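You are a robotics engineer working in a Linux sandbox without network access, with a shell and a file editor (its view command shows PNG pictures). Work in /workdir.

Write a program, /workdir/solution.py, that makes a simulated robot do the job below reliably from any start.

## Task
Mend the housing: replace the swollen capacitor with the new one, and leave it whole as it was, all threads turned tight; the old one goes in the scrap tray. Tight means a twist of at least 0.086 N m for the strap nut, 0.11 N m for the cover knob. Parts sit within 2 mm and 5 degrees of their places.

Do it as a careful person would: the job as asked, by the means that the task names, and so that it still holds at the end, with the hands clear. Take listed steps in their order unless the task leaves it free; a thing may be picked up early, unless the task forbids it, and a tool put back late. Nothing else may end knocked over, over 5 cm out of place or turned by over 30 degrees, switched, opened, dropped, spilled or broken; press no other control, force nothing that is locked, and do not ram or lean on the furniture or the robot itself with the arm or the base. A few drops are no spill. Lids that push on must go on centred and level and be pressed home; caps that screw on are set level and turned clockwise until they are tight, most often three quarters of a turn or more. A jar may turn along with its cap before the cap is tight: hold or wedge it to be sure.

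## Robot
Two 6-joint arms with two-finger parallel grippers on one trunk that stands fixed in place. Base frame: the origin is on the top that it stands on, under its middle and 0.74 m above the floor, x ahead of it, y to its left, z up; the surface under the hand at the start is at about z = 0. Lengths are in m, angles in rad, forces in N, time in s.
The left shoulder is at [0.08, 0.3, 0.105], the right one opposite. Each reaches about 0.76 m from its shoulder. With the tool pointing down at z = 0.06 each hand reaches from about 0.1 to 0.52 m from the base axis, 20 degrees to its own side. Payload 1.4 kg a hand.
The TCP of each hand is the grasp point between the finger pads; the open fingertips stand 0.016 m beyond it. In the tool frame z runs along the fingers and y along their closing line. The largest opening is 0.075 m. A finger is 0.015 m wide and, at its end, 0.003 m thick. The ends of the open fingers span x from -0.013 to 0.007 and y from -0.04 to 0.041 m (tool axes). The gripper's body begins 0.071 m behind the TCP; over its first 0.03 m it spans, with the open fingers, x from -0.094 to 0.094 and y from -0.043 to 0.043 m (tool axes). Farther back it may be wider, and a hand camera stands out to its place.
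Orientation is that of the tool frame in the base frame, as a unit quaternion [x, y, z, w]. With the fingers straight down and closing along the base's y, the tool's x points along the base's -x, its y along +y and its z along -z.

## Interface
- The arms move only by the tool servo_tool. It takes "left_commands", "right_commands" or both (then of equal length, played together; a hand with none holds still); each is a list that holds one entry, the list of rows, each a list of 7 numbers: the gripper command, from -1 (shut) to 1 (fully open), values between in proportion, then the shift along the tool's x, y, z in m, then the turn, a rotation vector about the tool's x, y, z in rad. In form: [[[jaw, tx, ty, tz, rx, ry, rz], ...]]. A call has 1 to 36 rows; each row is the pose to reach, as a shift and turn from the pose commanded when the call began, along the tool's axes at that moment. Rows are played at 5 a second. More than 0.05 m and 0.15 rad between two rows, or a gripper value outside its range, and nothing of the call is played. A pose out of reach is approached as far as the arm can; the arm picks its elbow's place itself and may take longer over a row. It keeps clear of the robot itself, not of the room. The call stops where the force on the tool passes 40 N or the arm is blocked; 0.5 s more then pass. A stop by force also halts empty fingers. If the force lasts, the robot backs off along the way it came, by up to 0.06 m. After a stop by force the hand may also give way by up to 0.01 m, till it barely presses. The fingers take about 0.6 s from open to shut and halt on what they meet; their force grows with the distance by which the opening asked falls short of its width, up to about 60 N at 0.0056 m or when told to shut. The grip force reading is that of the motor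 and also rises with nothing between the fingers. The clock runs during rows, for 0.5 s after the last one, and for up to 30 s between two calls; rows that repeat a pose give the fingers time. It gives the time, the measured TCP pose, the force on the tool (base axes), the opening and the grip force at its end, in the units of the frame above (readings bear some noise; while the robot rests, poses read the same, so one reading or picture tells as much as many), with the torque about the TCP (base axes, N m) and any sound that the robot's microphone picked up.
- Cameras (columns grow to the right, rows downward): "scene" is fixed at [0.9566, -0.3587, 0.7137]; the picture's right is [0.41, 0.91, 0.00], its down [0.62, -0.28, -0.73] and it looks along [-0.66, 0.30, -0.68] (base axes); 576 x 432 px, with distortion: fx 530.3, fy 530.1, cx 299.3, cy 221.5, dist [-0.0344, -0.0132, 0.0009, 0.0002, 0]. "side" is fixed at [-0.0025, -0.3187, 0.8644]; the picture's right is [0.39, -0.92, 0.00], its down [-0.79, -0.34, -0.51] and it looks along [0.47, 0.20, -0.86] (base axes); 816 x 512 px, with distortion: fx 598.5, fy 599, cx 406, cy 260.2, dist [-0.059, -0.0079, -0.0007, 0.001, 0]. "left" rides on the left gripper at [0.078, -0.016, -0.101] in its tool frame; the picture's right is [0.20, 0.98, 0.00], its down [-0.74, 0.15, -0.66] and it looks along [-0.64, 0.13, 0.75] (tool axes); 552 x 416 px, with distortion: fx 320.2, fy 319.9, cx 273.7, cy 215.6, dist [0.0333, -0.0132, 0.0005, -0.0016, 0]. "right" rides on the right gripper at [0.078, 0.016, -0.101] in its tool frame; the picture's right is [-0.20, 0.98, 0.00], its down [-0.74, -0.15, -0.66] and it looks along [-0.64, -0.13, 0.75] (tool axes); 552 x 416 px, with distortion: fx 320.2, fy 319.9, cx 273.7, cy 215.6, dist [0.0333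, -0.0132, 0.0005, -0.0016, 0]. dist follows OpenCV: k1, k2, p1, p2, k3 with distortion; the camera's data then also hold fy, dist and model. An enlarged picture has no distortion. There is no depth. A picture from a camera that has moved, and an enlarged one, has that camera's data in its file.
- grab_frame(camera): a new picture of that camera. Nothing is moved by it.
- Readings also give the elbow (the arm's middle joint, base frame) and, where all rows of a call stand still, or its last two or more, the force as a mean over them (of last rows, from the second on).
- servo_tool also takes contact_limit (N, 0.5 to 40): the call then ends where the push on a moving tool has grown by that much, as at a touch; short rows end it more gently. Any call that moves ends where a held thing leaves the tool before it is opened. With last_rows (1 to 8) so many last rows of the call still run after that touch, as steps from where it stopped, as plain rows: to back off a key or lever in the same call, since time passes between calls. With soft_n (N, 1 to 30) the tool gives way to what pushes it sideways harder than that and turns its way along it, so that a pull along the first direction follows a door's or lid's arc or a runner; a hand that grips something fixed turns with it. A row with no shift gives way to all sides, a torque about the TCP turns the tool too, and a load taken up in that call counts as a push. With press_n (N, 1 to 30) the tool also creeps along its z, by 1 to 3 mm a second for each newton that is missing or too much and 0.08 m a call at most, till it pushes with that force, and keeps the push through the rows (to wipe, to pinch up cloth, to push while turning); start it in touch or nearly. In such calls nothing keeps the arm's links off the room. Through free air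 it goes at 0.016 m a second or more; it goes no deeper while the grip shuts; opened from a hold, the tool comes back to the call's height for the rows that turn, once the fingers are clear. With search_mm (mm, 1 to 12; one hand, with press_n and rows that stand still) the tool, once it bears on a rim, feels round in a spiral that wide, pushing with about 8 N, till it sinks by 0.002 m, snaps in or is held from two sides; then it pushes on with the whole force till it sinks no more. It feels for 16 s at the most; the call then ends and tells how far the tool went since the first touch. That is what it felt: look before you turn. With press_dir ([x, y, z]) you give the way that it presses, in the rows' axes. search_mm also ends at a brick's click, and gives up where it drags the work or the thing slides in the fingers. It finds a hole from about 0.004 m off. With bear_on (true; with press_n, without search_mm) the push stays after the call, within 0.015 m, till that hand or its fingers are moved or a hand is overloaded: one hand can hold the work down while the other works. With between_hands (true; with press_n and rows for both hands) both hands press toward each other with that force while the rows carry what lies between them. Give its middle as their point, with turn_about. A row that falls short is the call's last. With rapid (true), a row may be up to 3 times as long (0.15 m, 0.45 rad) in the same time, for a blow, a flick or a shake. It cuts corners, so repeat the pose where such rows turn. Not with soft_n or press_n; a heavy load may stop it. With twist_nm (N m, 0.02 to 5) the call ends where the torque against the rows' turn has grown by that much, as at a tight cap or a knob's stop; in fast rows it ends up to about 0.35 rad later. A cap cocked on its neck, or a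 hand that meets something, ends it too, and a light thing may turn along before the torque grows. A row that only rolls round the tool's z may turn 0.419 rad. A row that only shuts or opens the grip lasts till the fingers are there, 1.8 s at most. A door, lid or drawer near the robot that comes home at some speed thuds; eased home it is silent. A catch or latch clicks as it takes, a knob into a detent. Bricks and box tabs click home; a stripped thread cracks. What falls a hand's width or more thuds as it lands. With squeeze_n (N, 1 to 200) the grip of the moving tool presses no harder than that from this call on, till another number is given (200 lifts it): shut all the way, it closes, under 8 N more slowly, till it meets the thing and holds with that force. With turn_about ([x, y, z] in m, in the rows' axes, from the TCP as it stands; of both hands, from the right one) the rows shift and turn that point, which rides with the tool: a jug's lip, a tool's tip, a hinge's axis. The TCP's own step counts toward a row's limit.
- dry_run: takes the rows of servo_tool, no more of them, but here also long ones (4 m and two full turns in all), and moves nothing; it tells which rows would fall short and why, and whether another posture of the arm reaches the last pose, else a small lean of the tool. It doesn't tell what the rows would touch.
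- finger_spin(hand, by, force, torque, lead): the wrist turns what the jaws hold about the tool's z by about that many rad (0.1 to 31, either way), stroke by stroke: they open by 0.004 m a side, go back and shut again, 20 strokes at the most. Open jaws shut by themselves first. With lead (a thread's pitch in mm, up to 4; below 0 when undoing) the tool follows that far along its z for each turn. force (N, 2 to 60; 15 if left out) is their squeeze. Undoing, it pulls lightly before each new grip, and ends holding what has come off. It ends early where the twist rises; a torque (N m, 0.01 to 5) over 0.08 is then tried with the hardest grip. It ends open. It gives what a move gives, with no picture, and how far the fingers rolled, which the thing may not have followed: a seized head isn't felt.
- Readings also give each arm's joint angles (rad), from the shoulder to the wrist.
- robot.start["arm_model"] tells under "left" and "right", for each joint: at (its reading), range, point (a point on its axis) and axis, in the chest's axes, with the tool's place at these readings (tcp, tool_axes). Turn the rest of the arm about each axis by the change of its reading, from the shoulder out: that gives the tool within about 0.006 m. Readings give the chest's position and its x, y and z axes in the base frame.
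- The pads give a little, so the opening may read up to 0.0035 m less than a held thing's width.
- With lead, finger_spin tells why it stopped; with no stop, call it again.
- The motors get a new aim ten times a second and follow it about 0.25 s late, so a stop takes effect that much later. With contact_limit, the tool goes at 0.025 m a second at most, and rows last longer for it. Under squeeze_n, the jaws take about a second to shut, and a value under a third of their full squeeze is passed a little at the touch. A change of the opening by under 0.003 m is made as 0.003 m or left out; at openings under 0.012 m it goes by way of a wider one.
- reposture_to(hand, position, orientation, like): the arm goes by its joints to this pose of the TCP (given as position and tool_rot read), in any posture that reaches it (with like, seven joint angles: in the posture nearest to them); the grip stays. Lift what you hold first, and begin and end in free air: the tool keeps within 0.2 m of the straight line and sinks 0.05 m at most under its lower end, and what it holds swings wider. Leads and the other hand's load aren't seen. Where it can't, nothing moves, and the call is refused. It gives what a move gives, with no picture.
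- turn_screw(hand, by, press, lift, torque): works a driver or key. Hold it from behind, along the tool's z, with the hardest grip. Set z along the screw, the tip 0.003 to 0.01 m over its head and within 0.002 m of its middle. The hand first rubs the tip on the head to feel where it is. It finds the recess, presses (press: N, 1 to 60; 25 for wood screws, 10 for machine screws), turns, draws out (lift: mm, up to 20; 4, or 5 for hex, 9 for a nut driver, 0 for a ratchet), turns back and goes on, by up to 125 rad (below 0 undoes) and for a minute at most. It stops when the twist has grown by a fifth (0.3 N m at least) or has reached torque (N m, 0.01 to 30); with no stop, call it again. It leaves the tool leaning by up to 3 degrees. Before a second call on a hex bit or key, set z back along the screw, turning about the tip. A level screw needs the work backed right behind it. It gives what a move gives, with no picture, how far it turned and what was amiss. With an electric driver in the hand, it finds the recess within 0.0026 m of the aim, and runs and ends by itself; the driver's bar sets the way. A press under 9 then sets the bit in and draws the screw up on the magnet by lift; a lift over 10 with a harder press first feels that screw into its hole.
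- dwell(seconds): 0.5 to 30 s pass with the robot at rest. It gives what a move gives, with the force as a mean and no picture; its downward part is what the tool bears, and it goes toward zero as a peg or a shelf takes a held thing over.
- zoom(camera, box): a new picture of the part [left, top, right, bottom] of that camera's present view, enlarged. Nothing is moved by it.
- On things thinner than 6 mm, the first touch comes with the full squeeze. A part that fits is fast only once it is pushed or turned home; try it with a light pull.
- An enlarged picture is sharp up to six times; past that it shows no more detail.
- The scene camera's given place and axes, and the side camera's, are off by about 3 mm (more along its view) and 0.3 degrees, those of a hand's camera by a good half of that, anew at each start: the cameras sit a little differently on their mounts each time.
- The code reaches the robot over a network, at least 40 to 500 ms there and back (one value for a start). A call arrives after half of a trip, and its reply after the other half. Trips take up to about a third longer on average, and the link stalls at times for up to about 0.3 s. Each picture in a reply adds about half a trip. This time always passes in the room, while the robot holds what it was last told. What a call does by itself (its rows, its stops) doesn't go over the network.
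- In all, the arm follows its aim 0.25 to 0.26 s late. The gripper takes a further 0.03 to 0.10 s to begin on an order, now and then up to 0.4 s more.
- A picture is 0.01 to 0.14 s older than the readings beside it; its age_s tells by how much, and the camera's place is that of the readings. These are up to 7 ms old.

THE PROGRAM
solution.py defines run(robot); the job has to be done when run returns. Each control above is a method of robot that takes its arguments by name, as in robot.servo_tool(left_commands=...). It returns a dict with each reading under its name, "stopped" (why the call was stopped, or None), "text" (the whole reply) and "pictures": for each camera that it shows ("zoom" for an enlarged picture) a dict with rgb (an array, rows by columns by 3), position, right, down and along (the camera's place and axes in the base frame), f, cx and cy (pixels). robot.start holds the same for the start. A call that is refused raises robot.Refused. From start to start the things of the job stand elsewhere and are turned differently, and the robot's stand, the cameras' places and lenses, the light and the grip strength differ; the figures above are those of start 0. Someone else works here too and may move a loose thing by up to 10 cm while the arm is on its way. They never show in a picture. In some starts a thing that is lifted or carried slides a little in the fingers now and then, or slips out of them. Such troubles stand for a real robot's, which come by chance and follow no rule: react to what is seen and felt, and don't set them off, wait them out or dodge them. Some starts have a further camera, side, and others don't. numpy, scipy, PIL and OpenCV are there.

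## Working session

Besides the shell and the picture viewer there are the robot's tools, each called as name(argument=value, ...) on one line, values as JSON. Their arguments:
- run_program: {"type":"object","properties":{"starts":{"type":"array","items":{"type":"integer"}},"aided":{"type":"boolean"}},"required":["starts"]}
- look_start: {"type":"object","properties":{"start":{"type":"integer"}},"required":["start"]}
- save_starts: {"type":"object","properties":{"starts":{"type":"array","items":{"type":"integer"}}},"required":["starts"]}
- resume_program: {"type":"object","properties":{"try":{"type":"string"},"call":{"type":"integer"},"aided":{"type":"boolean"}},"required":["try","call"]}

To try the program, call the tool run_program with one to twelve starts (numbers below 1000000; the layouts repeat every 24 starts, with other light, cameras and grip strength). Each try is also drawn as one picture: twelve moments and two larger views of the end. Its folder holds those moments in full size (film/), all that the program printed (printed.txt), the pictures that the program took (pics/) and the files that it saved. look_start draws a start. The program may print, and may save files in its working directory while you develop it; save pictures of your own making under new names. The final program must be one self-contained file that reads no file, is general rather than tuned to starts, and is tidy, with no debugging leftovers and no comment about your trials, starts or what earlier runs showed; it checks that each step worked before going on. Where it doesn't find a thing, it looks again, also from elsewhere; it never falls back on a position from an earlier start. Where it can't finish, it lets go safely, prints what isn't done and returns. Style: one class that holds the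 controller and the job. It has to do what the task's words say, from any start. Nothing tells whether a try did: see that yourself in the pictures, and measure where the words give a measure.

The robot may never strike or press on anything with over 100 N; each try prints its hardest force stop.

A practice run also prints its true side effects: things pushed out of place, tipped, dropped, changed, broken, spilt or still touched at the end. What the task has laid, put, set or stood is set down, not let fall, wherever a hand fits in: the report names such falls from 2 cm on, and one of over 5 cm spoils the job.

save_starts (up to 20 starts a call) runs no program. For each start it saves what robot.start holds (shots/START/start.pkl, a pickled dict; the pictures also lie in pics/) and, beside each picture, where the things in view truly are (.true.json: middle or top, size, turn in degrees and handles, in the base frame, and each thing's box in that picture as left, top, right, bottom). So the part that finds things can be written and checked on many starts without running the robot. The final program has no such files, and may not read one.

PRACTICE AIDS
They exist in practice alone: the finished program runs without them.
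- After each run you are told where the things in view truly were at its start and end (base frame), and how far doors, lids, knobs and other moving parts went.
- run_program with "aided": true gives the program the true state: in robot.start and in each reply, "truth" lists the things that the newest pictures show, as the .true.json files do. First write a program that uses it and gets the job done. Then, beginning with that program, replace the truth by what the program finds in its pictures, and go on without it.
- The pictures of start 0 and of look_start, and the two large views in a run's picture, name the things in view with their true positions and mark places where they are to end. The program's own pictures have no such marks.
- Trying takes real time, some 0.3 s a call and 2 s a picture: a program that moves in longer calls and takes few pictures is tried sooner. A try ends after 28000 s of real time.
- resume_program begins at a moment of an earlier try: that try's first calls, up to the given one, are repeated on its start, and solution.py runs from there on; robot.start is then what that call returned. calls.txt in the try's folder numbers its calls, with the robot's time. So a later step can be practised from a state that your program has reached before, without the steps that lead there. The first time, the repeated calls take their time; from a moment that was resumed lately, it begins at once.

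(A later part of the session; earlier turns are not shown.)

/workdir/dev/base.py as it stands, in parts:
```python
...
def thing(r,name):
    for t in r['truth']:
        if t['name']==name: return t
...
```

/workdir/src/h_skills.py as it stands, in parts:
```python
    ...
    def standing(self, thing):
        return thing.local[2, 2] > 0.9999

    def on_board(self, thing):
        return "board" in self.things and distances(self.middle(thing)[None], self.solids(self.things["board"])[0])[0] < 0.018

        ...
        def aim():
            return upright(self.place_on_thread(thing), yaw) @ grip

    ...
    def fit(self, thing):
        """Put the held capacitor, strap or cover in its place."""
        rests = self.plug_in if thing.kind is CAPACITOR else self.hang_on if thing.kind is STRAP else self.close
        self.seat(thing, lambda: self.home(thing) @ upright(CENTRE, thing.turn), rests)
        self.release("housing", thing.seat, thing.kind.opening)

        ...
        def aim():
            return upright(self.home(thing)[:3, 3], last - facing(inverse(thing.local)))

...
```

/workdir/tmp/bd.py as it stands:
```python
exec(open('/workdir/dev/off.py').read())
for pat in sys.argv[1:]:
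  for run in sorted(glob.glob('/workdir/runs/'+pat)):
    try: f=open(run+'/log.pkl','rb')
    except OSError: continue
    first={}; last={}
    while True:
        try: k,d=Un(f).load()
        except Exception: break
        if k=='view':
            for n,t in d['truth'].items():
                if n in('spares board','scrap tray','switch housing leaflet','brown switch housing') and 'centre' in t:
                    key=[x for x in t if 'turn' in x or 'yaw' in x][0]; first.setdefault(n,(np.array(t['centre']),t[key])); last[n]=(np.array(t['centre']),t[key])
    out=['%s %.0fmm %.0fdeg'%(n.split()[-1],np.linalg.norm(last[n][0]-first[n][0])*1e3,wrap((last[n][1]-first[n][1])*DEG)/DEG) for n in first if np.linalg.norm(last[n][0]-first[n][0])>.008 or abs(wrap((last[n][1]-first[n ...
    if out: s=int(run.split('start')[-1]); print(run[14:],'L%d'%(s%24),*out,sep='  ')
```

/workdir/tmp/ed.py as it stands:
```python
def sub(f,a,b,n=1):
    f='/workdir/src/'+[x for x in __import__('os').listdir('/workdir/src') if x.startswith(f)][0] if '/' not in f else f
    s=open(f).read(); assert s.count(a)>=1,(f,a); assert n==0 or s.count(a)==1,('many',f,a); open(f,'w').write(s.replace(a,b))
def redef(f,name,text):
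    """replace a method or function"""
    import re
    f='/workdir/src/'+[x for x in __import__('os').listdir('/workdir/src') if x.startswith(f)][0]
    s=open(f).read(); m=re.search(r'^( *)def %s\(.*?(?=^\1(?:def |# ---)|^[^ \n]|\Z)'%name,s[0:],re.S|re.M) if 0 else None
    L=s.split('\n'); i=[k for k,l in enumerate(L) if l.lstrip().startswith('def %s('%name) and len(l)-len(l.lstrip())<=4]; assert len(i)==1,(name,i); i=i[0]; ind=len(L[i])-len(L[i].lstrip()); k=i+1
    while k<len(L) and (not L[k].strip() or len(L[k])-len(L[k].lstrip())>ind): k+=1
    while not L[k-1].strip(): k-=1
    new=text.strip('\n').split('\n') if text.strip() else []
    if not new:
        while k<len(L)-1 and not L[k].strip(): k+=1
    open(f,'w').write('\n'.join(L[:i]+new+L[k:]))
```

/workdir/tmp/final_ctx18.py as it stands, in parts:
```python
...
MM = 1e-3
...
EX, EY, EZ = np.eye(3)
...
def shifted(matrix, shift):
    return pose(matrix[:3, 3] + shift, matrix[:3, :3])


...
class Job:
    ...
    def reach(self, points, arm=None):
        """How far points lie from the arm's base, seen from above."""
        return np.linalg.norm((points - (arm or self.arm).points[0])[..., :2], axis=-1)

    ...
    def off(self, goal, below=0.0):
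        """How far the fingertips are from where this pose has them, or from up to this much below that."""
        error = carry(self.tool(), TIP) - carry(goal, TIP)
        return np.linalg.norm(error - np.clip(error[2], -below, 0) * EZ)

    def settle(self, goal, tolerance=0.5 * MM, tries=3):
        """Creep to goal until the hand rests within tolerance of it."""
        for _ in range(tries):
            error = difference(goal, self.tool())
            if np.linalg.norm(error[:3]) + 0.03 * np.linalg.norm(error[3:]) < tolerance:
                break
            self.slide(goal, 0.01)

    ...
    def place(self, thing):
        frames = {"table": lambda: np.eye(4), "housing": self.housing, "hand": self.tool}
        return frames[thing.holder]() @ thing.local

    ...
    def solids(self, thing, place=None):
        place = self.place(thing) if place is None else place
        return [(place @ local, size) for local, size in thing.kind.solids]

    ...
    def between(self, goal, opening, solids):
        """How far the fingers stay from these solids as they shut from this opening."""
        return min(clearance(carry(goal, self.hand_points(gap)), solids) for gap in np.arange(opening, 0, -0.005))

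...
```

```bash
cd /workdir && for d in runs/078_start*; do echo "-- ${d#runs/}"; grep -E "grasp|gap|board_s|!!|release" $d/trace.txt | head -9 | cut -c1-150; done; python3 tmp/bd.py '078_*'
```

```text
-- 078_start184
29 51  grasp new capacitor lean 56 r 642 elbow 1.21 tip [ 3.8  0.1 20. ] [ 39.2   0.6 -92. ]
30 56    gap 41.6/37.0
33 59   board_stays False 0.34 n250 v10
34 62  release new capacitor table [657.9 -64.1  21. ] tilt 90
38 67 !! Mishap the board came up with the new capacitor @ prepare>stand_up>pick
73 112  grasp new capacitor lean 45 r 636 elbow 0.81 tip [ 2.2  6.6 19. ] [ 14.    0.5 -99. ]
75 116    gap 35.9/37.0
82 126  release new capacitor table [260.9 -82.2  11.4] tilt 90
98 146  grasp new capacitor lean 51 r 273 elbow 2.68 tip [ 0.3  1.2 22. ] [-100.     0.2    0. ]
-- 078_start208
30 54  grasp new capacitor lean 51 r 641 elbow 1.06 tip [ 3.6 -0.6 20. ] [ 39.1   0.4 -92.1]
31 60    gap 41.8/37.0
33 62   board_stays False 0.42 n236 v10
34 64  release new capacitor table [655.8 -66.9  20.1] tilt 90
39 71 !! Mishap the board came up with the new capacitor @ prepare>stand_up>pick
63 107  grasp new capacitor lean 45 r 634 elbow 0.83 tip [ 2.9  2.4 19.1] [ 14.2   0.7 -99. ]
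65 114    gap 41.9/37.0
69 119   board_stays False 0.46 n146 v15
72 124  release new capacitor table [654.6 -64.6  20. ] tilt 90
-- 078_start23
46 69  grasp new capacitor lean 56 r 671 elbow 0.66 tip [ 3.6 -1.6 19.2] [ 13.6  -7.9 -98.8]
48 72    gap 36.4/37.0
55 88  release new capacitor table [ 530.1 -253.1   12.7] tilt 90
69 106  grasp new capacitor lean 51 r 447 elbow 2.05 tip [-0.1  1.5 22. ] [-100.     1.5   -0.1]
70 108    gap 37.2/37.5
77 122  release new capacitor table [ 410.4 -148.1    1.1] tilt 0
-- 078_start256
32 46  grasp new capacitor lean 51 r 640 elbow 1.06 tip [ 1.5 -0.9 18.6] [ 27.8  -0.2 -96.1]
33 52    gap 41.6/37.0
37 56   board_stays False 0.53 n216 v10
38 58  release new capacitor table [658.3 -66.5  19.6] tilt 90
42 62 !! Mishap the board came up with the new capacitor @ prepare>stand_up>pick
67 93  grasp new capacitor lean 45 r 639 elbow 0.66 tip [ 1.9  2.  19.8] [ 39.2   1.1 -92. ]
69 96    gap 43.0/37.0
72 99   board_stays False 0.44 n201 v15
74 102  release new capacitor table [658.7 -61.8  18.3] tilt 89
-- 078_start6
54 82  grasp new capacitor lean 57 r 681 elbow 0.64 tip [ 1.1  2.2 28.8] [-96.2  -4.6  27. ]
56 86    gap 37.2/37.5
67 104  release new capacitor table [ 512.3 -215.4   20.9] tilt 114
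83 126  grasp new capacitor lean 51 r 461 elbow 1.13 tip [ 0.7 -0.7 22.3] [99.  -2.3 14. ]
84 128    gap 37.4/37.5
90 137  release new capacitor table [ 418.8 -274.2   -1.2] tilt 0
078_start184  L16  board 1mm -18deg
078_start208  L16  board 5mm -24deg
078_start23  L23  board 9mm 2deg
078_start256  L16  board 7mm -24deg
078_start6  L6  board 36mm 2deg
```

```bash
cd /workdir; ls; wc -l src/*.py; grep -n "def pick" -A95 src/h_skills.py
```

```text
__pycache__
dev
log.pkl
mk.sh
pics
runs
shots
solution.py
src
start0
tmp
trace.txt
   165 src/a_geom.py
   336 src/b_vision.py
   111 src/c_world.py
   353 src/d_parts.py
   309 src/e_control.py
   257 src/f_plan.py
   325 src/g_find.py
   670 src/h_skills.py
  2526 total
39:    def pick(self, thing, goal, width, opening):
40-        """Pick a thing up from the table, following it with the camera on the way down."""
41-        self.set_jaw(opening)
42-        self.travel(shifted(goal, self.backing(goal)))
43-        for reach in (0.014, 0.006):
44-            before = self.place(thing)
45-            if not self.sight(thing, reach) and thing.doubts < 2:
46-                thing.sure, thing.doubts = False, thing.doubts + 1
47-                raise Mishap(f"the {thing.name} is not where it was")
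48-            middle, turn = carry(before, thing.kind.middle), difference(self.place(thing), before)[3:]
49-            if np.linalg.norm(turn * (1, 1, 0.6)) > 0.25:
50-                raise Mishap(f"the {thing.name} lies otherwise than it seemed")
51-            goal = shifted(about(middle, turn[2]) @ goal, self.middle(thing) - middle)
52-            aim = self.within_reach(goal)
53-            self.settle(shifted(aim, 0.45 * self.backing(aim)), MM, 1 if reach > 0.01 else 2)
54-        self.slide(aim, 0.008)
55-        before, rails = self.place(thing), self.solids(self.things["board"])[1:] if self.on_board(thing) else []
56-        far, railed = self.reach(aim[:3, 3]) > 0.55 and not self.standing(thing), self.between(shifted(aim, -3 * MM * EZ), opening, rails) < 0
57-        below, tolerance = (0.0, 0.5 * MM) if not far else (0.0, 2 * MM) if railed else (0.012, 3 * MM)
58-        for _ in range(4):
59-            if self.off(aim, below) > tolerance:
60-                self.settle(shifted(aim, -below / 6 * EZ), 0.7 * MM, 1)
61-        thing.doubts, standing, blocked = 0, self.standing(thing), self.off(aim, below) > 0.006
62-        if blocked or not standing:
63-            self.barred.append(self.joints())
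64-        if blocked:
65-            self.missed(thing, width)
66-        self.grasp(thing, width)
67-        taken = self.tool()
68-        self.draw_back(self.within_reach(shifted(taken, self.backing(aim)))[:3, 3] - taken[:3, 3])
69-        if rails and self.gap() > width + 2 * MM and not self.board_stays(thing):
70-            self.slide(taken, 0.008)
71-            self.release("table", before, opening)
72-            thing.sure = False
73-            self.draw_back(self.backing(aim))
74-            raise Mishap(f"the board came up with the {thing.name}")
75-        self.barred = [] if standing else self.barred[:-1]
76-
77-    def set_down(self, plan, floor=0.0):
78-        """Lower the held thing until it bears on the floor, in the first pose that the plan gives for its grip, and let go."""
79-        thing = self.held
80-        opening = thing.width + (0.022 if thing.kind is COVER else 0.012)
81-        goal = self.approach(plan(inverse(thing.local), opening), self.backing)
82-        if goal is None:
83-            self.barred = []
84-            raise Mishap(f"there is no place to leave the {thing.name}")
85-        before = thing.local
86-        seen = self.sight_held()
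87-        if np.linalg.norm(difference(thing.local, before)[3:]) > 2 * DEG and (goal @ before)[2, 2] > 0.99:
88-            goal = self.approach([*islice(plan(inverse(thing.local), opening), 1), goal], self.backing)
89-        goal = shifted(goal, (floor - bottom(thing.kind, goal @ thing.local)) * EZ)
90-        self.slide(shifted(goal, 0.012 * EZ), 0.015)
91-        heights = (self.press(goal, depth, 0.004) + depth for depth in (0.004, 0.009, 0.014))
92-        bears = any(height > 0.0025 for height in heights)
93-        if not bears or self.tool()[2, 3] > goal[2, 3] + 0.01 + 0.004 * len(self.barred):
94-            self.bare &= np.linalg.norm((self.cells - goal[:3, 3])[:, :2], axis=1) > (0.05 if bears else 0.09)
95-            self.barred.append(self.joints())
96-            self.draw_back(self.backing(goal))
97-            raise Mishap(f"the {thing.name} did not come to rest on the table")
98-        place = self.place(thing)
99-        if seen and place[2, 2] > np.cos(thing.kind.tilts[-1] + 0.14):
100-            place = shifted(flattened(place), bottom(thing.kind, place) * EZ)
101-        self.release("table", place, opening)
102-        thing.sure = seen
103-        self.draw_back(self.backing(goal))
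104-
105-    def park(self):
106-        """Leave the held thing upright on the table, if possible where the camera will see it as the hand comes back."""
107-        thing = self.held
108-        spots, solids = self.spots(thing, self.middle(thing)), self.obstacles(thing)
109-
110-        def plan(grip, opening):
111-            for goal in self.landings(thing, grip, EZ, spots[:20], opening):
112-                if self.unscreened(goal, carry(goal @ inverse(grip), thing.kind.middle), solids):
113-                    yield goal
114-            yield from self.standings(thing, grip, spots, opening)
115-            yield from self.landings(thing, grip, -grip[:3, 2], spots, opening)
116-
117-        self.set_down(plan)
118-
119-    def standing(self, thing):
120-        return thing.local[2, 2] > 0.9999
121-
122-    def on_board(self, thing):
123-        return "board" in self.things and distances(self.middle(thing)[None], self.solids(self.things["board"])[0])[0] < 0.018
124-
125-    def first_grip(self, thing):
126-        """The best way to pick up a thing as it lies, with nothing else between the fingers; in a tight place they may brush its neighbours."""
127-        others, grips = self.obstacles(thing), self.rough_grips(thing)
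128-        hollow = thing.kind is COVER and thing.local[2, 2] < -0.8
129-        solids = others + ([(thing.local @ place, size) for place, size in CUP] if hollow else self.solids(thing))
130-        uprights, walls = [(place, size) for place, size in others if place[2, 3] > 0.02], self.solids(self.things["tray"])[1:]
131-        floor = min(0.0, bottom(thing.kind, self.place(thing))) + 2.5 * MM
132-        for margin, elbow, share in ((2 * MM, 0.55, 1), (MM, 0.0, 1), (0.5 * MM, 0.0, 0.55), (-1.5 * MM, 0.0, 0.45), (-3 * MM, 0.0, 0.45)):
133-            for goal, width, opening in grips:
134-                opening = width + share * (opening - width)
```

```bash
cd /workdir; grep -n "def board_stays" -B2 -A30 src/g_find.py; grep -n "def on_board" -A15 src/*.py; grep -n "def first_grip" -A70 src/*.py; grep -n "doubts" src/*.py
```

```text
243-        return True
244-
245:    def board_stays(self, thing):
246-        """Whether the board is seen to lie on the table still, now that this thing has been lifted from it."""
247-        view, board = masked(self.look(), self.solids(thing)), self.things["board"]
248-        turns = [about(self.tool()[:3, 3], yaw) @ board.local for yaw in np.arange(-3, 4) * 6 * DEG]
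249-        fit = recognise(view, BOARD.outline, turns, 0.012, np.r_[[0.005] * 3, 0.02, 0.02, 0.1], np.array([6, 4, 2, 1.5]) * MM)
250-        board.doubts += fit.support < 0.55
251-        return fit.support >= 0.55 or board.doubts > 3
252-
253-    def patches(self, thing, view, point, reach):
254-        """Places near a point at which the view shows the thing's colour."""
255-        return [foot for foot, _ in find_patches([self.without_decoys(view, thing)], thing.kind, point, reach, self.obstacles(thing))]
256-
257-    def spot(self, thing, point):
258-        """Look for a part round this point, wherever its colour shows; gives its fit, or None, at each place in turn."""
259-        kind, wide, board = thing.kind, self.look(), self.things.get("board")
260-        if board and np.linalg.norm(self.middle(board) - point) < 0.13:
261-            self.sight_flat(board, wide, 0.025)
262-        feet = self.patches(thing, wide, point, 0.14)[:4 if kind is SWOLLEN else 3]
263-        if kind is COVER or kind is STRAP and thing.fallen:
264-            feet.append(point if kind is COVER else find_overturned(masked(wide, self.obstacles(thing)), kind, point))
265-        for foot in feet:
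266-            if np.linalg.norm((foot - point)[:2]) > 0.035 and self.look_down(thing, foot):
267-                point = foot
268-                foot = next(iter(self.patches(thing, self.look(), foot, 0.025)), foot)
269-            yield self.make_out(thing, pose(foot))
270-        yield None
271-
272-    def make_out(self, thing, place):
273-        """Look closely at how a part lies about this place; gives its best fit, or None."""
274-        kind, fits = thing.kind, []
275-        while len(fits) < 2 and not (fits and fits[0].support > 0.9):
src/h_skills.py:122:    def on_board(self, thing):
src/h_skills.py-123-        return "board" in self.things and distances(self.middle(thing)[None], self.solids(self.things["board"])[0])[0] < 0.018
src/h_skills.py-124-
src/h_skills.py-125-    def first_grip(self, thing):
src/h_skills.py-126-        """The best way to pick up a thing as it lies, with nothing else between the fingers; in a tight place they may brush its neighbours."""
src/h_skills.py-127-        others, grips = self.obstacles(thing), self.rough_grips(thing)
src/h_skills.py-128-        hollow = thing.kind is COVER and thing.local[2, 2] < -0.8
src/h_skills.py-129-        solids = others + ([(thing.local @ place, size) for place, size in CUP] if hollow else self.solids(thing))
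src/h_skills.py-130-        uprights, walls = [(place, size) for place, size in others if place[2, 3] > 0.02], self.solids(self.things["tray"])[1:]
src/h_skills.py-131-        floor = min(0.0, bottom(thing.kind, self.place(thing))) + 2.5 * MM
src/h_skills.py-132-        for margin, elbow, share in ((2 * MM, 0.55, 1), (MM, 0.0, 1), (0.5 * MM, 0.0, 0.55), (-1.5 * MM, 0.0, 0.45), (-3 * MM, 0.0, 0.45)):
src/h_skills.py-133-            for goal, width, opening in grips:
src/h_skills.py-134-                opening = width + share * (opening - width)
src/h_skills.py-135-                if (self.access(goal, self.backing(goal), opening, solids, margin, floor, elbow)
src/h_skills.py-136-                        and clearance(carry(goal, self.hand_points(width)), others) > min(margin, -MM)
src/h_skills.py-137-                        and self.between(goal, width / 2, uprights) > min(margin, 0) and self.between(goal, opening, walls) > max(margin, -MM)):
src/h_skills.py:125:    def first_grip(self, thing):
src/h_skills.py-126-        """The best way to pick up a thing as it lies, with nothing else between the fingers; in a tight place they may brush its neighbours."""
src/h_skills.py-127-        others, grips = self.obstacles(thing), self.rough_grips(thing)
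src/h_skills.py-128-        hollow = thing.kind is COVER and thing.local[2, 2] < -0.8
src/h_skills.py-129-        solids = others + ([(thing.local @ place, size) for place, size in CUP] if hollow else self.solids(thing))
src/h_skills.py-130-        uprights, walls = [(place, size) for place, size in others if place[2, 3] > 0.02], self.solids(self.things["tray"])[1:]
src/h_skills.py-131-        floor = min(0.0, bottom(thing.kind, self.place(thing))) + 2.5 * MM
src/h_skills.py-132-        for margin, elbow, share in ((2 * MM, 0.55, 1), (MM, 0.0, 1), (0.5 * MM, 0.0, 0.55), (-1.5 * MM, 0.0, 0.45), (-3 * MM, 0.0, 0.45)):
src/h_skills.py-133-            for goal, width, opening in grips:
src/h_skills.py-134-                opening = width + share * (opening - width)
src/h_skills.py-135-                if (self.access(goal, self.backing(goal), opening, solids, margin, floor, elbow)
src/h_skills.py-136-                        and clearance(carry(goal, self.hand_points(width)), others) > min(margin, -MM)
src/h_skills.py-137-                        and self.between(goal, width / 2, uprights) > min(margin, 0) and self.between(goal, opening, walls) > max(margin, -MM)):
src/h_skills.py-138-                    return goal, width, opening
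src/h_skills.py-139-        if self.barred:
src/h_skills.py-140-            self.barred = []
src/h_skills.py-141-            return self.first_grip(thing)
src/h_skills.py-142-        thing.sure = False
src/h_skills.py-143-        thing.shunned.append(self.middle(thing))
src/h_skills.py-144-        raise Mishap(f"the {thing.name} lies where the hand cannot take it")
src/h_skills.py-145-
src/h_skills.py-146-    def fitting_grip(self, thing):
src/h_skills.py-147-        """A pose in which the hand can take a standing part so as to fit it, and the turn that it will have on its seat; or None."""
src/h_skills.py-148-        place, kind, solids = self.place(thing), thing.kind, self.obstacles(thing)
src/h_skills.py-149-        leans = self.turning_range(thing)[:1] if kind.pitch else None
src/h_skills.py-150-        goals = [goal for goal in self.holds(thing, place, leans)
src/h_skills.py-151-                 if self.access(goal, self.backing(goal), kind.opening, solids, 2 * MM, place[2, 3] + 2 * MM, 0.4)]
src/h_skills.py-152-        goals.sort(key=lambda goal: not self.unscreened(goal, self.middle(thing), solids))
src/h_skills.py-153-        return next(((goal, turn) for turn, goal in product((0, np.pi) if kind.period else ROLLS, goals) if kind.pitch
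src/h_skills.py-154-                     or self.fits_seat(thing, self.home(thing) @ upright(CENTRE, turn) @ inverse(place) @ goal)), None)
src/h_skills.py-155-
src/h_skills.py-156-    def righting(self, thing):
src/h_skills.py-157-        """A plan for leaving a thing upright where the hand can take it again, or else lying so that it can be stood up."""
src/h_skills.py-158-        spots, solids, kind = self.spots(thing, self.housing()[:3, 3]), self.obstacles(thing), thing.kind
src/h_skills.py-159-        up = self.place(thing)[2, :3]
src/h_skills.py-160-        back = (up if abs(up[2]) < 0.7 else -thing.local[2, :3]) * (1, 1, 0)
src/h_skills.py-161-        sides = sorted((EY, -EY) + (EX, -EX) * (kind is not STRAP), key=lambda axis: -axis @ back)[:2] if kind.period else [unit(back)]
src/h_skills.py-162-
src/h_skills.py-163-        def plan(grip, opening):
src/h_skills.py-164-            for goal in self.standings(thing, grip, spots, opening, 0.006) if thing.square or len(kind.tilts) > 1 else ():
src/h_skills.py-165-                holds = self.holds(thing, flattened(goal @ inverse(grip)), (0.2,))
src/h_skills.py-166-                if any(abs(wrap(facing(hold) - self.outward(hold[:3, 3]))) < 1.75
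src/h_skills.py-167-                       and self.access(hold, self.backing(hold), kind.opening, solids, 0.008) for hold in holds):
src/h_skills.py-168-                    yield goal
src/h_skills.py-169-            for side in sides:
src/h_skills.py-170-                awkward, toward = [], unit(np.cross(side, np.cross(side, grip[:3, 2])))
src/h_skills.py-171-                for tilt in (0, -0.2) if kind is COVER else (0, 0.2, 0.42) + (0.92,) * (kind is STRAP):
src/h_skills.py-172-                    for goal in self.landings(thing, grip, unit(side + np.tan(tilt) * toward), spots, opening):
src/h_skills.py-173-                        place = goal @ inverse(grip)
src/h_skills.py-174-                        waist = carry(place, kind.waist) + 0.008 * EZ
src/h_skills.py-175-                        steep, plumb = tip_at(waist, heading(-place[:3, 2]), 51 * DEG), tip_at(waist, heading(place[:3, 2]))
src/h_skills.py-176-                        turn = max(1.1, abs(wrap(facing(steep) - self.outward(steep[:3, 3]))))
src/h_skills.py-177-                        room = next((room for room in (0.02, 0.008) if self.access(steep, self.backing(steep), opening, solids, room)), 0)
src/h_skills.py-178-                        if turn == 1.1 and room == 0.02:
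src/h_skills.py-179-                            yield goal
src/h_skills.py-180-                        else:
src/h_skills.py-181-                            cost = -20 * room if room else 0.4 if self.access(plumb, self.backing(plumb), opening, solids, 0.008, elbow=0.4) else 1.2
src/h_skills.py-182-                            awkward.append((turn + abs(tilt) + cost, goal))
src/h_skills.py-183-                yield from (goal for _, goal in sorted(awkward, key=lambda option: option[0]))
src/h_skills.py-184-            yield from self.landings(thing, grip, -grip[:3, 2], spots, opening)
src/h_skills.py-185-        return plan
src/h_skills.py-186-
src/h_skills.py-187-    def stand_up(self, thing, handy):
src/h_skills.py-188-        """See to it that a thing stands upright where handy finds a use for it, and give what that finds."""
src/h_skills.py-189-        for _ in range(8):
src/h_skills.py-190-            if not self.held:
src/h_skills.py-191-                if not thing.sure:
src/h_skills.py-192-                    self.locate(thing)
src/h_skills.py-193-                if thing.kind.pitch and thing.fallen and self.standing(thing):
src/h_skills.py-194-                    self.check_face(thing)
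src/h_skills.py-195-                if self.standing(thing) and (found := handy(thing)):
src/d_parts.py:151:    return SimpleNamespace(name=name, kind=kind, holder=holder, local=local, sure=sure, raised=0.0, turn=0.0, misses=0, doubts=0,
src/g_find.py:250:        board.doubts += fit.support < 0.55
src/g_find.py:251:        return fit.support >= 0.55 or board.doubts > 3
src/g_find.py:309:                doubts = sum(np.linalg.norm(middle - point) < 0.02 for point in thing.shunned)
src/g_find.py:310:                doubts += 3 * (thing.kind is not COVER and clearance(middle[None], self.obstacles(thing)) < -0.002)
src/g_find.py:311:                merit, place = max((merit, place), (fit.support - 0.1 * doubts, fit.place), key=lambda entry: entry[0])
src/h_skills.py:45:            if not self.sight(thing, reach) and thing.doubts < 2:
src/h_skills.py:46:                thing.sure, thing.doubts = False, thing.doubts + 1
src/h_skills.py:61:        thing.doubts, standing, blocked = 0, self.standing(thing), self.off(aim, below) > 0.006
```

```bash
cd /workdir; sed -n 1,38p src/h_skills.py; grep -n "def rough_grips" -A42 src/*.py; grep -n "def between" -A12 src/*.py; grep -n "def solids" -A10 src/*.py; cat tmp/low.py; cat mk.sh
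```

```text
    # -------------------------------------------------------------- taking and leaving things

    def grasp(self, thing, width):
        """Shut the fingers on a thing and check that it is there; a thing that lies tumbled may be caught askew."""
        place, size = self.place(thing), thing.kind.size
        self.set_jaw(squeeze_n=thing.kind.squeeze)
        thing.square = abs(self.gap() - width) < 0.002 + 0.04 * width
        if not (thing.square or not self.standing(thing) and min(0.8 * size.min(), 0.7 * width) < self.gap() < np.linalg.norm(size)):
            self.missed(thing, width)
        local = inverse(self.tool()) @ place
        thing.width, thing.local = self.gap(), squared(thing.kind, local) if thing.square else local
        thing.holder, thing.shunned, self.held = "hand", [], thing

    def missed(self, thing, width):
        """Draw back from a thing that the fingers did not get hold of."""
        self.set_jaw(min(WIDE, max(self.gap(), width) + 0.007))
        if thing.holder == "housing":
            self.rise(HOVER)
            self.sight_seated(thing)
        else:
            thing.sure = False
            thing.shunned.append(self.middle(thing))
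            self.draw_back(self.backing(self.tool()))
        raise Mishap(f"the fingers missed the {thing.name}")

    def release(self, holder, place, opening):
        self.slide(self.tool())
        self.held.holder, self.held.local, self.held = holder, place, None
        if place[2, 2] > 0.99:
            self.barred = []
        self.set_jaw(opening)

    def lose(self, thing):
        """Note that a thing has fallen from where it was."""
        thing.local, thing.holder, thing.sure, thing.fallen = flattened(self.place(thing)), "table", False, True
        self.held = None

src/f_plan.py:242:    def rough_grips(self, thing):
src/f_plan.py-243-        """Ways to pick up a thing as it lies: pose, width and opening, with those first that let the hand stand it up."""
src/f_plan.py-244-        down, options = -self.place(thing)[:3, 2], []
src/f_plan.py-245-        skews, leans = np.array([0, 8, -8, 16, -16, 23, -23, 30, -30]) * DEG, np.array([0, 10, 20, 28, 34, 40, 45, 49, 51, 53, 56, 58]) * DEG
src/f_plan.py-246-        if down[2] > 0.8:
src/f_plan.py-247-            skews, leans = skews[:1], np.r_[leans, -leans[4:7]]
src/f_plan.py-248-        for (point, axis, width), side, skew, lean in product(self.pinches(thing), (1, -1), skews, leans):
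src/f_plan.py-249-            yaw = heading(axis) + side * np.pi / 2 + skew
src/f_plan.py-250-            hand = rot(-level(yaw) * side * np.arcsin(axis[2]) / 2) @ tool_down(CENTRE, yaw, lean)[:3, :3]
src/f_plan.py-251-            slant = np.arccos(np.clip(hand[:, 2] @ down, -1, 1))
src/f_plan.py-252-            cost = abs(slant - 39 * DEG) if slant < 42 * DEG else 0.5 + 0.3 * lean + 0.3 * (level(yaw) @ down < -0.7)
src/f_plan.py-253-            cost = {1: abs(slant - (170 if thing.kind is STRAP else 134) * DEG), -1: abs(lean - 0.2)}.get(int(down[2] / 0.8), cost) + 2 * abs(skew)
src/f_plan.py-254-            for rise, short in product((0.003, 0.006, 0.009), (0.0, 0.007)):
src/f_plan.py-255-                goal = pose(point + rise * EZ - short * level(yaw) - 0.009 * hand[:, 2], hand)
src/f_plan.py-256-                options.append((cost + 30 * rise + 80 * short, goal, width, min(WIDE, width + 0.016 + 0.025 * abs(skew))))
src/f_plan.py-257-        return [option[1:] for option in sorted(options, key=lambda option: option[0])]
src/f_plan.py:59:    def between(self, goal, opening, solids):
src/f_plan.py-60-        """How far the fingers stay from these solids as they shut from this opening."""
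src/f_plan.py-61-        return min(clearance(carry(goal, self.hand_points(gap)), solids) for gap in np.arange(opening, 0, -0.005))
src/f_plan.py-62-
src/f_plan.py-63-    def within_reach(self, goal):
src/f_plan.py-64-        """The goal, drawn in by the few millimetres that bring it and the way to it within the arm's reach."""
src/f_plan.py-65-        options = (shifted(goal, -step * level(self.outward(goal[:3, 3]))) for step in np.arange(0, 0.011, 0.002))
src/f_plan.py-66-        return next((option for option in options if self.straight(option, margin=0.02)), goal)
src/f_plan.py-67-
src/f_plan.py-68-    def steepest(self, point, roll=0.0):
src/f_plan.py-69-        """The most upright pose in which the hand comfortably reaches a point, or None."""
src/f_plan.py-70-        out = self.outward(point)
src/f_plan.py-71-        goals = (tool_down(point, out + roll, lean, out) for lean in np.arange(0, 1.5, 0.1))
src/f_plan.py:14:    def solids(self, thing, place=None):
src/f_plan.py-15-        place = self.place(thing) if place is None else place
src/f_plan.py-16-        return [(place @ local, size) for local, size in thing.kind.solids]
src/f_plan.py-17-
src/f_plan.py-18-    def foot(self, arm):
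src/f_plan.py-19-        x, y, _ = arm.points[0] / MM
src/f_plan.py-20-        return [brick(x, y, 80, 200, 0, 12), drum(x, y, 68, 0, 160)]
src/f_plan.py-21-
src/f_plan.py-22-    def links(self, arm):
src/f_plan.py-23-        return [(pose(point), np.array([LINK])) for point in link_points(chain(arm, self.joints(arm))[1])]
src/f_plan.py-24-
_g=Dev.grasp
def _low(s,t,w):
    if t.name=='new capacitor' and not getattr(s,'lowered',0):
        s.lowered=1; g=shifted(s.tool(),-.007*EZ); s.slide(g); s.settle(g,.002,2)
    _g(s,t,w)
Dev.grasp=_low
#!/bin/bash
# mk.sh dev files... -> solution.py
cd /workdir; cat src/[a-z]_*.py "$@" > solution.py; python3 -m py_compile solution.py && echo ok
```

```bash
cd /workdir; grep -n "^BOARD" -A8 src/d_parts.py; grep -n "^NEW\|^FRESH\|^SWOLLEN\|^CAP" -A6 src/d_parts.py | head -50; grep -n "def pinches" -A16 src/f_plan.py; ls runs | tail -8; for d in runs/078_*; do echo $d; grep -n -i "board\|capac" $d/printed.txt | head -30; done
```

```text
133:BOARD = kind(board_outline, [PLANK, *RAILS], "board", (36, 100), np.pi)
134-LEAFLET = kind(None, [(SHEET @ pose((0, 0.152, -0.005)), np.array([0.44, 0.325, 0.03])), brick(0, 45, 300, 120, 0, 150)])
135-COVER = part(cover_outline, [drum(0, 0, 62.2, 0, 56), drum(0, 0, 58, 56, 60), drum(0, 0, 14, 60, 72)], "brown", (36, 90), 0,
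136-             68.4, 68.4, 28, 50, 45, (0.3, 0.38, 0.46, 0.54), 81)
137-KNOB = part(knob_outline, [drum(0, 0, 12.5, 0, 18)], "brass", (7, 21), 0, 8.5, 8.7, 24, 34, 20, (0.22, 0.3, 0.12, 0.4), 9, 7.5, 1.25, 0.25)
138-NUT = part(nut_outline, [drum(0, 0, 8.7, 0, 12)], "brass", (5, 15), 0, 9.4, 7.7, 17, 24, 20, (0.22, 0.3, 0.12, 0.4), 10.3, 5.1, 0.8, 0.2)
139-STRAP = part(strap_outline, [PLATE, STRAP_GRIP], "red", (5, 19), np.pi, 8.7, 13.7, 23.5, 32, 25, (0.1, 0.2, 0.3, 0.0, 0.4), 12.6)
140-CAPACITOR = part(capacitor_outline, [PLUG, CAN], "blue", (9, 30), np.pi, 31, 24.7, 37.5, 42.5, 40, (0.1, 0.2, 0.3, 0.0, 0.4), 5.8)
141-SWOLLEN = SimpleNamespace(**{**vars(CAPACITOR), "colour": "soot"})
140:CAPACITOR = part(capacitor_outline, [PLUG, CAN], "blue", (9, 30), np.pi, 31, 24.7, 37.5, 42.5, 40, (0.1, 0.2, 0.3, 0.0, 0.4), 5.8)
141:SWOLLEN = SimpleNamespace(**{**vars(CAPACITOR), "colour": "soot"})
142-
143-# The parts in the order in which they come off, with their seats in the housing.
144-PARTS = {"knob": (KNOB, 88 * MM * EZ), "cover": (COVER, 16 * MM * EZ), "nut 1": (NUT, STUDS[0] + 57.6 * MM * EZ),
145-         "nut 2": (NUT, STUDS[1] + 57.6 * MM * EZ), "strap": (STRAP, SOCKET + 55.3 * MM * EZ),
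146-         "old capacitor": (SWOLLEN, SOCKET + 18 * MM * EZ), "new capacitor": (CAPACITOR, SOCKET + 18 * MM * EZ)}
147-
226:    def pinches(self, thing):
227-        """The lines along which the fingers may close on a thing as it lies: point, direction and width."""
228-        place, kind = self.place(thing), thing.kind
229-        waist, middle, down = carry(place, kind.hold * EZ if place[2, 2] > 0.8 else kind.waist), self.middle(thing), -place[:3, 2]
230-        around = [level(self.outward(middle) + turn) for turn in np.arange(8) * np.pi / 4]
231-        if kind is STRAP and down[2] > 0.8:
232-            return [(carry(place, 0.002 * EZ), place[:3, 1], kind.size[1])]
233-        if kind.period:
234-            lines = zip((waist, waist, middle), place[:3, :3].T, (kind.width, kind.solids[-1][1][1], kind.size[2]))
235-            return [line for line in lines if abs(line[1][2]) < 0.5]
236-        if kind is COVER and down[2] > 0.8:
237-            return [(carry(place, 0.008 * EZ) + 0.061 * unit(axis - axis @ down * down), axis, 0.004) for axis in around]
238-        if abs(down[2]) > 0.8:
239-            return [(waist, axis, kind.width) for axis in around[:4]]
240-        return [(waist, unit(np.cross(EZ, down)), kind.width), (middle, down, kind.size[2])][:1 if kind is COVER else 2]
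241-
242-    def rough_grips(self, thing):
077_start184
077_start208
077_start256
078_start184
078_start208
078_start23
078_start256
078_start6
runs/078_start184
1:Trying again: the board came up with the new capacitor.
2:Trying again: the new capacitor slipped out of the fingers.
3:The capacitor is replaced and the housing is closed and tight.
runs/078_start208
1:Trying again: the board came up with the new capacitor.
2:Trying again: the board came up with the new capacitor.
3:The capacitor is replaced and the housing is closed and tight.
runs/078_start23
1:The capacitor is replaced and the housing is closed and tight.
runs/078_start256
1:Trying again: the board came up with the new capacitor.
2:Trying again: the board came up with the new capacitor.
3:The capacitor is replaced and the housing is closed and tight.
runs/078_start6
1:The capacitor is replaced and the housing is closed and tight.
```

```bash
cd /workdir; cat > tmp/e19.py <<'EOF'
exec(open('tmp/ed.py').read())
sub('g','''        board.doubts += fit.support < 0.55
        return fit.support >= 0.55 or board.doubts > 3
''','''        board.doubts += fit.support < 0.6
        return fit.support >= 0.6 or board.doubts > 3
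''')
sub('f','''        if down[2] > 0.8:
            skews, leans = skews[:1], np.r_[leans, -leans[4:7]]
''','''        rises = np.array([6, 9] if self.on_board(thing) and self.things["board"].doubts else [3, 6, 9]) * MM
        if down[2] > 0.8:
            skews, leans = skews[:1], np.r_[leans, -leans[4:7]]
''')
sub('f','product((0.003, 0.006, 0.009), (0.0, 0.007))','product(rises, (0.0, 0.007))')
sub('h','''        before, rails = self.place(thing), self.solids(self.things["board"])[1:] if self.on_board(thing) else []
        far, railed = self.reach(aim[:3, 3]) > 0.55 and not self.standing(thing), self.between(shifted(aim, -3 * MM * EZ), opening, rails) < 0
        below, tolerance = (0.0, 0.5 * MM) if not far else (0.0, 2 * MM) if railed else (0.012, 3 * MM)
        for _ in range(4):
            if self.off(aim, below) > tolerance:
                self.settle(shifted(aim, -below / 6 * EZ), 0.7 * MM, 1)
        thing.doubts, standing, blocked = 0, self.standing(thing), self.off(aim, below) > 0.006
        if blocked or not standing:
''','''        before, standing, thing.doubts = self.place(thing), self.standing(thing), 0
        rails = self.solids(self.things["board"])[1:] if self.on_board(thing) else []
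        below, tolerance = 0.0, 0.5 * MM
        if self.reach(aim[:3, 3]) > 0.55 and not standing:
            near_rail = self.between(shifted(aim, -3 * MM * EZ), opening, rails) < 0
            below, tolerance = (0.0, 2 * MM) if near_rail else (0.012, 3 * MM)
        for _ in range(4):
            if self.off(aim, below) > tolerance:
                self.settle(shifted(aim, -below / 6 * EZ), 0.7 * MM, 1)
        blocked = self.off(aim, below) > 0.006
        if blocked or not standing:
''')
EOF
python3 tmp/e19.py; echo "LAST=5; MAXCALL=300" > tmp/cfg.py; cat tmp/bf.py; sed -n 1,200p dev/mix.py | grep -n "LAST\|FIRST" ; ./mk.sh dev/mix.py tmp/bf.py tmp/low.py tmp/cfg.py
```

```text
def _bf(s,thing):
    FITS.clear(); r=Job.board_stays(s,thing); v=LASTV[0]; a=max(FITS,key=lambda f:f.support)
    s.log('  board_stays',r,'%.2f n%d v%d'%(a.support,a.count,v.n)); return r
Dev.board_stays=_bf
25:TRACE=open('trace.txt','w'); LOG=open('log.pkl','wb'); LASTV=[None]
49:        return [(w,wrap_(k,w,st),*n) for k,(w,st,*n) in enumerate(super().steps())][s.first:LAST]
51:        v=super().look(*a,**k); v.n=s.nv=s.nv+1; v.call=s.robot.n; LASTV[0]=v
96:            out=''; v=LASTV[0]
115:RESUME=None; LAST=None; DROP=None; SEED=1; MAXCALL=1e9
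ok
```

run_program(starts=[184,208,256,232], aided=true)

```text
start 184: the program ran to its end; ended at 103 s after 64 calls; force stops 0; side effects: none; picture: runs/079_start184/film.png
truly, at the start (base frame, m): brown switch housing middle [0.376, -0.137, 0.049], turned -17.0 degrees; housing cover middle [0.376, -0.137, 0.052], turned -17.0 degrees; new capacitor middle [0.67, -0.077, 0.021], turned 40.0 degrees; cover knob middle [0.376, -0.137, 0.097], turned -17.0 degrees; scrap top [0.13, -0.075, 0.004], turned -9.0 degrees; switch housing leaflet middle [0.406, 0.135, 0.133], turned 8.0 degrees; scrap tray middle [0.13, -0.075, 0.015], turned -9.0 degrees; spares board middle [0.692, -0.102, 0.01], turned 36.0 degrees
truly, at the end (base frame, m): brown switch housing middle [0.376, -0.137, 0.049], turned -17.0 degrees; housing cover middle [0.376, -0.137, 0.052], turned -17.0 degrees; new capacitor middle [0.225, -0.113, 0.019], turned -161.0 degrees; cover knob middle [0.376, -0.137, 0.097], turned -17.0 degrees; scrap top [0.13, -0.075, 0.004], turned -9.0 degrees; scrap tray middle [0.13, -0.075, 0.015], turned -9.0 degrees; switch housing leaflet middle [0.406, 0.135, 0.133], turned 8.0 degrees
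The capacitor is replaced and the housing is closed and tight.

start 208: the program ran to its end; ended at 110 s after 64 calls; force stops 0; side effects: none; picture: runs/079_start208/film.png
truly, at the start (base frame, m): brown switch housing middle [0.376, -0.137, 0.049], turned -17.0 degrees; housing cover middle [0.376, -0.137, 0.052], turned -17.0 degrees; new capacitor middle [0.67, -0.077, 0.021], turned 40.0 degrees; cover knob middle [0.376, -0.137, 0.097], turned -17.0 degrees; scrap top [0.13, -0.075, 0.004], turned -9.0 degrees; switch housing leaflet middle [0.406, 0.135, 0.133], turned 8.0 degrees; scrap tray middle [0.13, -0.075, 0.015], turned -9.0 degrees; spares board middle [0.692, -0.102, 0.01], turned 36.0 degrees
truly, at the end (base frame, m): brown switch housing middle [0.376, -0.137, 0.049], turned -17.0 degrees; housing cover middle [0.376, -0.137, 0.052], turned -17.0 degrees; new capacitor middle [0.417, -0.236, 0.019], turned -170.0 degrees; cover knob middle [0.376, -0.137, 0.097], turned -17.0 degrees; scrap top [0.13, -0.075, 0.004], turned -9.0 degrees; switch housing leaflet middle [0.406, 0.135, 0.133], turned 8.0 degrees; spares board middle [0.692, -0.105, 0.01], turned 28.0 degrees; scrap tray middle [0.13, -0.075, 0.015], turned -9.0 degrees
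The capacitor is replaced and the housing is closed and tight.

start 256: the program ran to its end; ended at 161 s after 118 calls; force stops 0; side effects: none; picture: runs/079_start256/film.png
truly, at the start (base frame, m): brown switch housing middle [0.376, -0.137, 0.049], turned -17.0 degrees; housing cover middle [0.376, -0.137, 0.052], turned -17.0 degrees; new capacitor middle [0.67, -0.077, 0.021], turned 40.0 degrees; cover knob middle [0.376, -0.137, 0.097], turned -17.0 degrees; scrap top [0.13, -0.075, 0.004], turned -9.0 degrees; switch housing leaflet middle [0.406, 0.135, 0.133], turned 8.0 degrees; scrap tray middle [0.13, -0.075, 0.015], turned -9.0 degrees; spares board middle [0.692, -0.102, 0.01], turned 36.0 degrees
truly, at the end (base frame, m): brown switch housing middle [0.376, -0.137, 0.049], turned -17.0 degrees; housing cover middle [0.376, -0.137, 0.052], turned -17.0 degrees; new capacitor middle [0.232, -0.119, 0.019], turned -162.0 degrees; cover knob middle [0.376, -0.137, 0.097], turned -17.0 degrees; scrap top [0.13, -0.075, 0.004], turned -9.0 degrees; scrap tray middle [0.13, -0.075, 0.015], turned -9.0 degrees; switch housing leaflet middle [0.406, 0.135, 0.133], turned 8.0 degrees
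Trying again: the board came up with the new capacitor.
The capacitor is replaced and the housing is closed and tight.

start 232: the program ran to its end; ended at 178 s after 112 calls; force stops 0; side effects: none; picture: runs/079_start232/film.png
truly, at the start (base frame, m): brown switch housing middle [0.376, -0.137, 0.049], turned -17.0 degrees; housing cover middle [0.376, -0.137, 0.052], turned -17.0 degrees; new capacitor middle [0.67, -0.077, 0.021], turned 40.0 degrees; cover knob middle [0.376, -0.137, 0.097], turned -17.0 degrees; scrap top [0.13, -0.075, 0.004], turned -9.0 degrees; switch housing leaflet middle [0.406, 0.135, 0.133], turned 8.0 degrees; scrap tray middle [0.13, -0.075, 0.015], turned -9.0 degrees; spares board middle [0.692, -0.102, 0.01], turned 36.0 degrees
truly, at the end (base frame, m): brown switch housing middle [0.376, -0.137, 0.049], turned -17.0 degrees; housing cover middle [0.376, -0.137, 0.052], turned -17.0 degrees; new capacitor middle [0.415, -0.23, 0.019], turned -169.0 degrees; cover knob middle [0.376, -0.137, 0.097], turned -17.0 degrees; scrap top [0.13, -0.075, 0.004], turned -9.0 degrees; switch housing leaflet middle [0.406, 0.135, 0.133], turned 8.0 degrees; spares board middle [0.695, -0.107, 0.01], turned 24.0 degrees; scrap tray middle [0.13, -0.075, 0.015], turned -9.0 degrees
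Trying again: the board came up with the new capacitor.
The capacitor is replaced and the housing is closed and tight.
```

```bash
cd /workdir; python3 tmp/bd.py '079_*'; grep -h "board_stays" runs/079_*/trace.txt; ./mk.sh; cp solution.py tmp/final_ctx19.py; rm -rf tmp/src_ctx19; cp -r src tmp/src_ctx19; awk 'length>150' solution.py | wc -l; awk '{print length}' solution.py | sort -n | tail -3; python3 -m pyflakes solution.py 2>&1 | head; grep -n "open(\|pickle\|truth\|print(" solution.py
```

```text
079_start208  L16  board 3mm -8deg
079_start232  L16  board 6mm -12deg
35 63   board_stays False 0.39 n207 v10
53 72   board_stays False 0.50 n233 v10
ok
0
147
148
149
python3.13: No module named pyflakes
2431:                print(f"Trying again: {mishap}.")
2524:                print(f"Stopped: {reason}. Not done: {'; '.join(words for words, *_ in steps[index:])}.")
2526:        print("The capacitor is replaced and the housing is closed and tight.")
```

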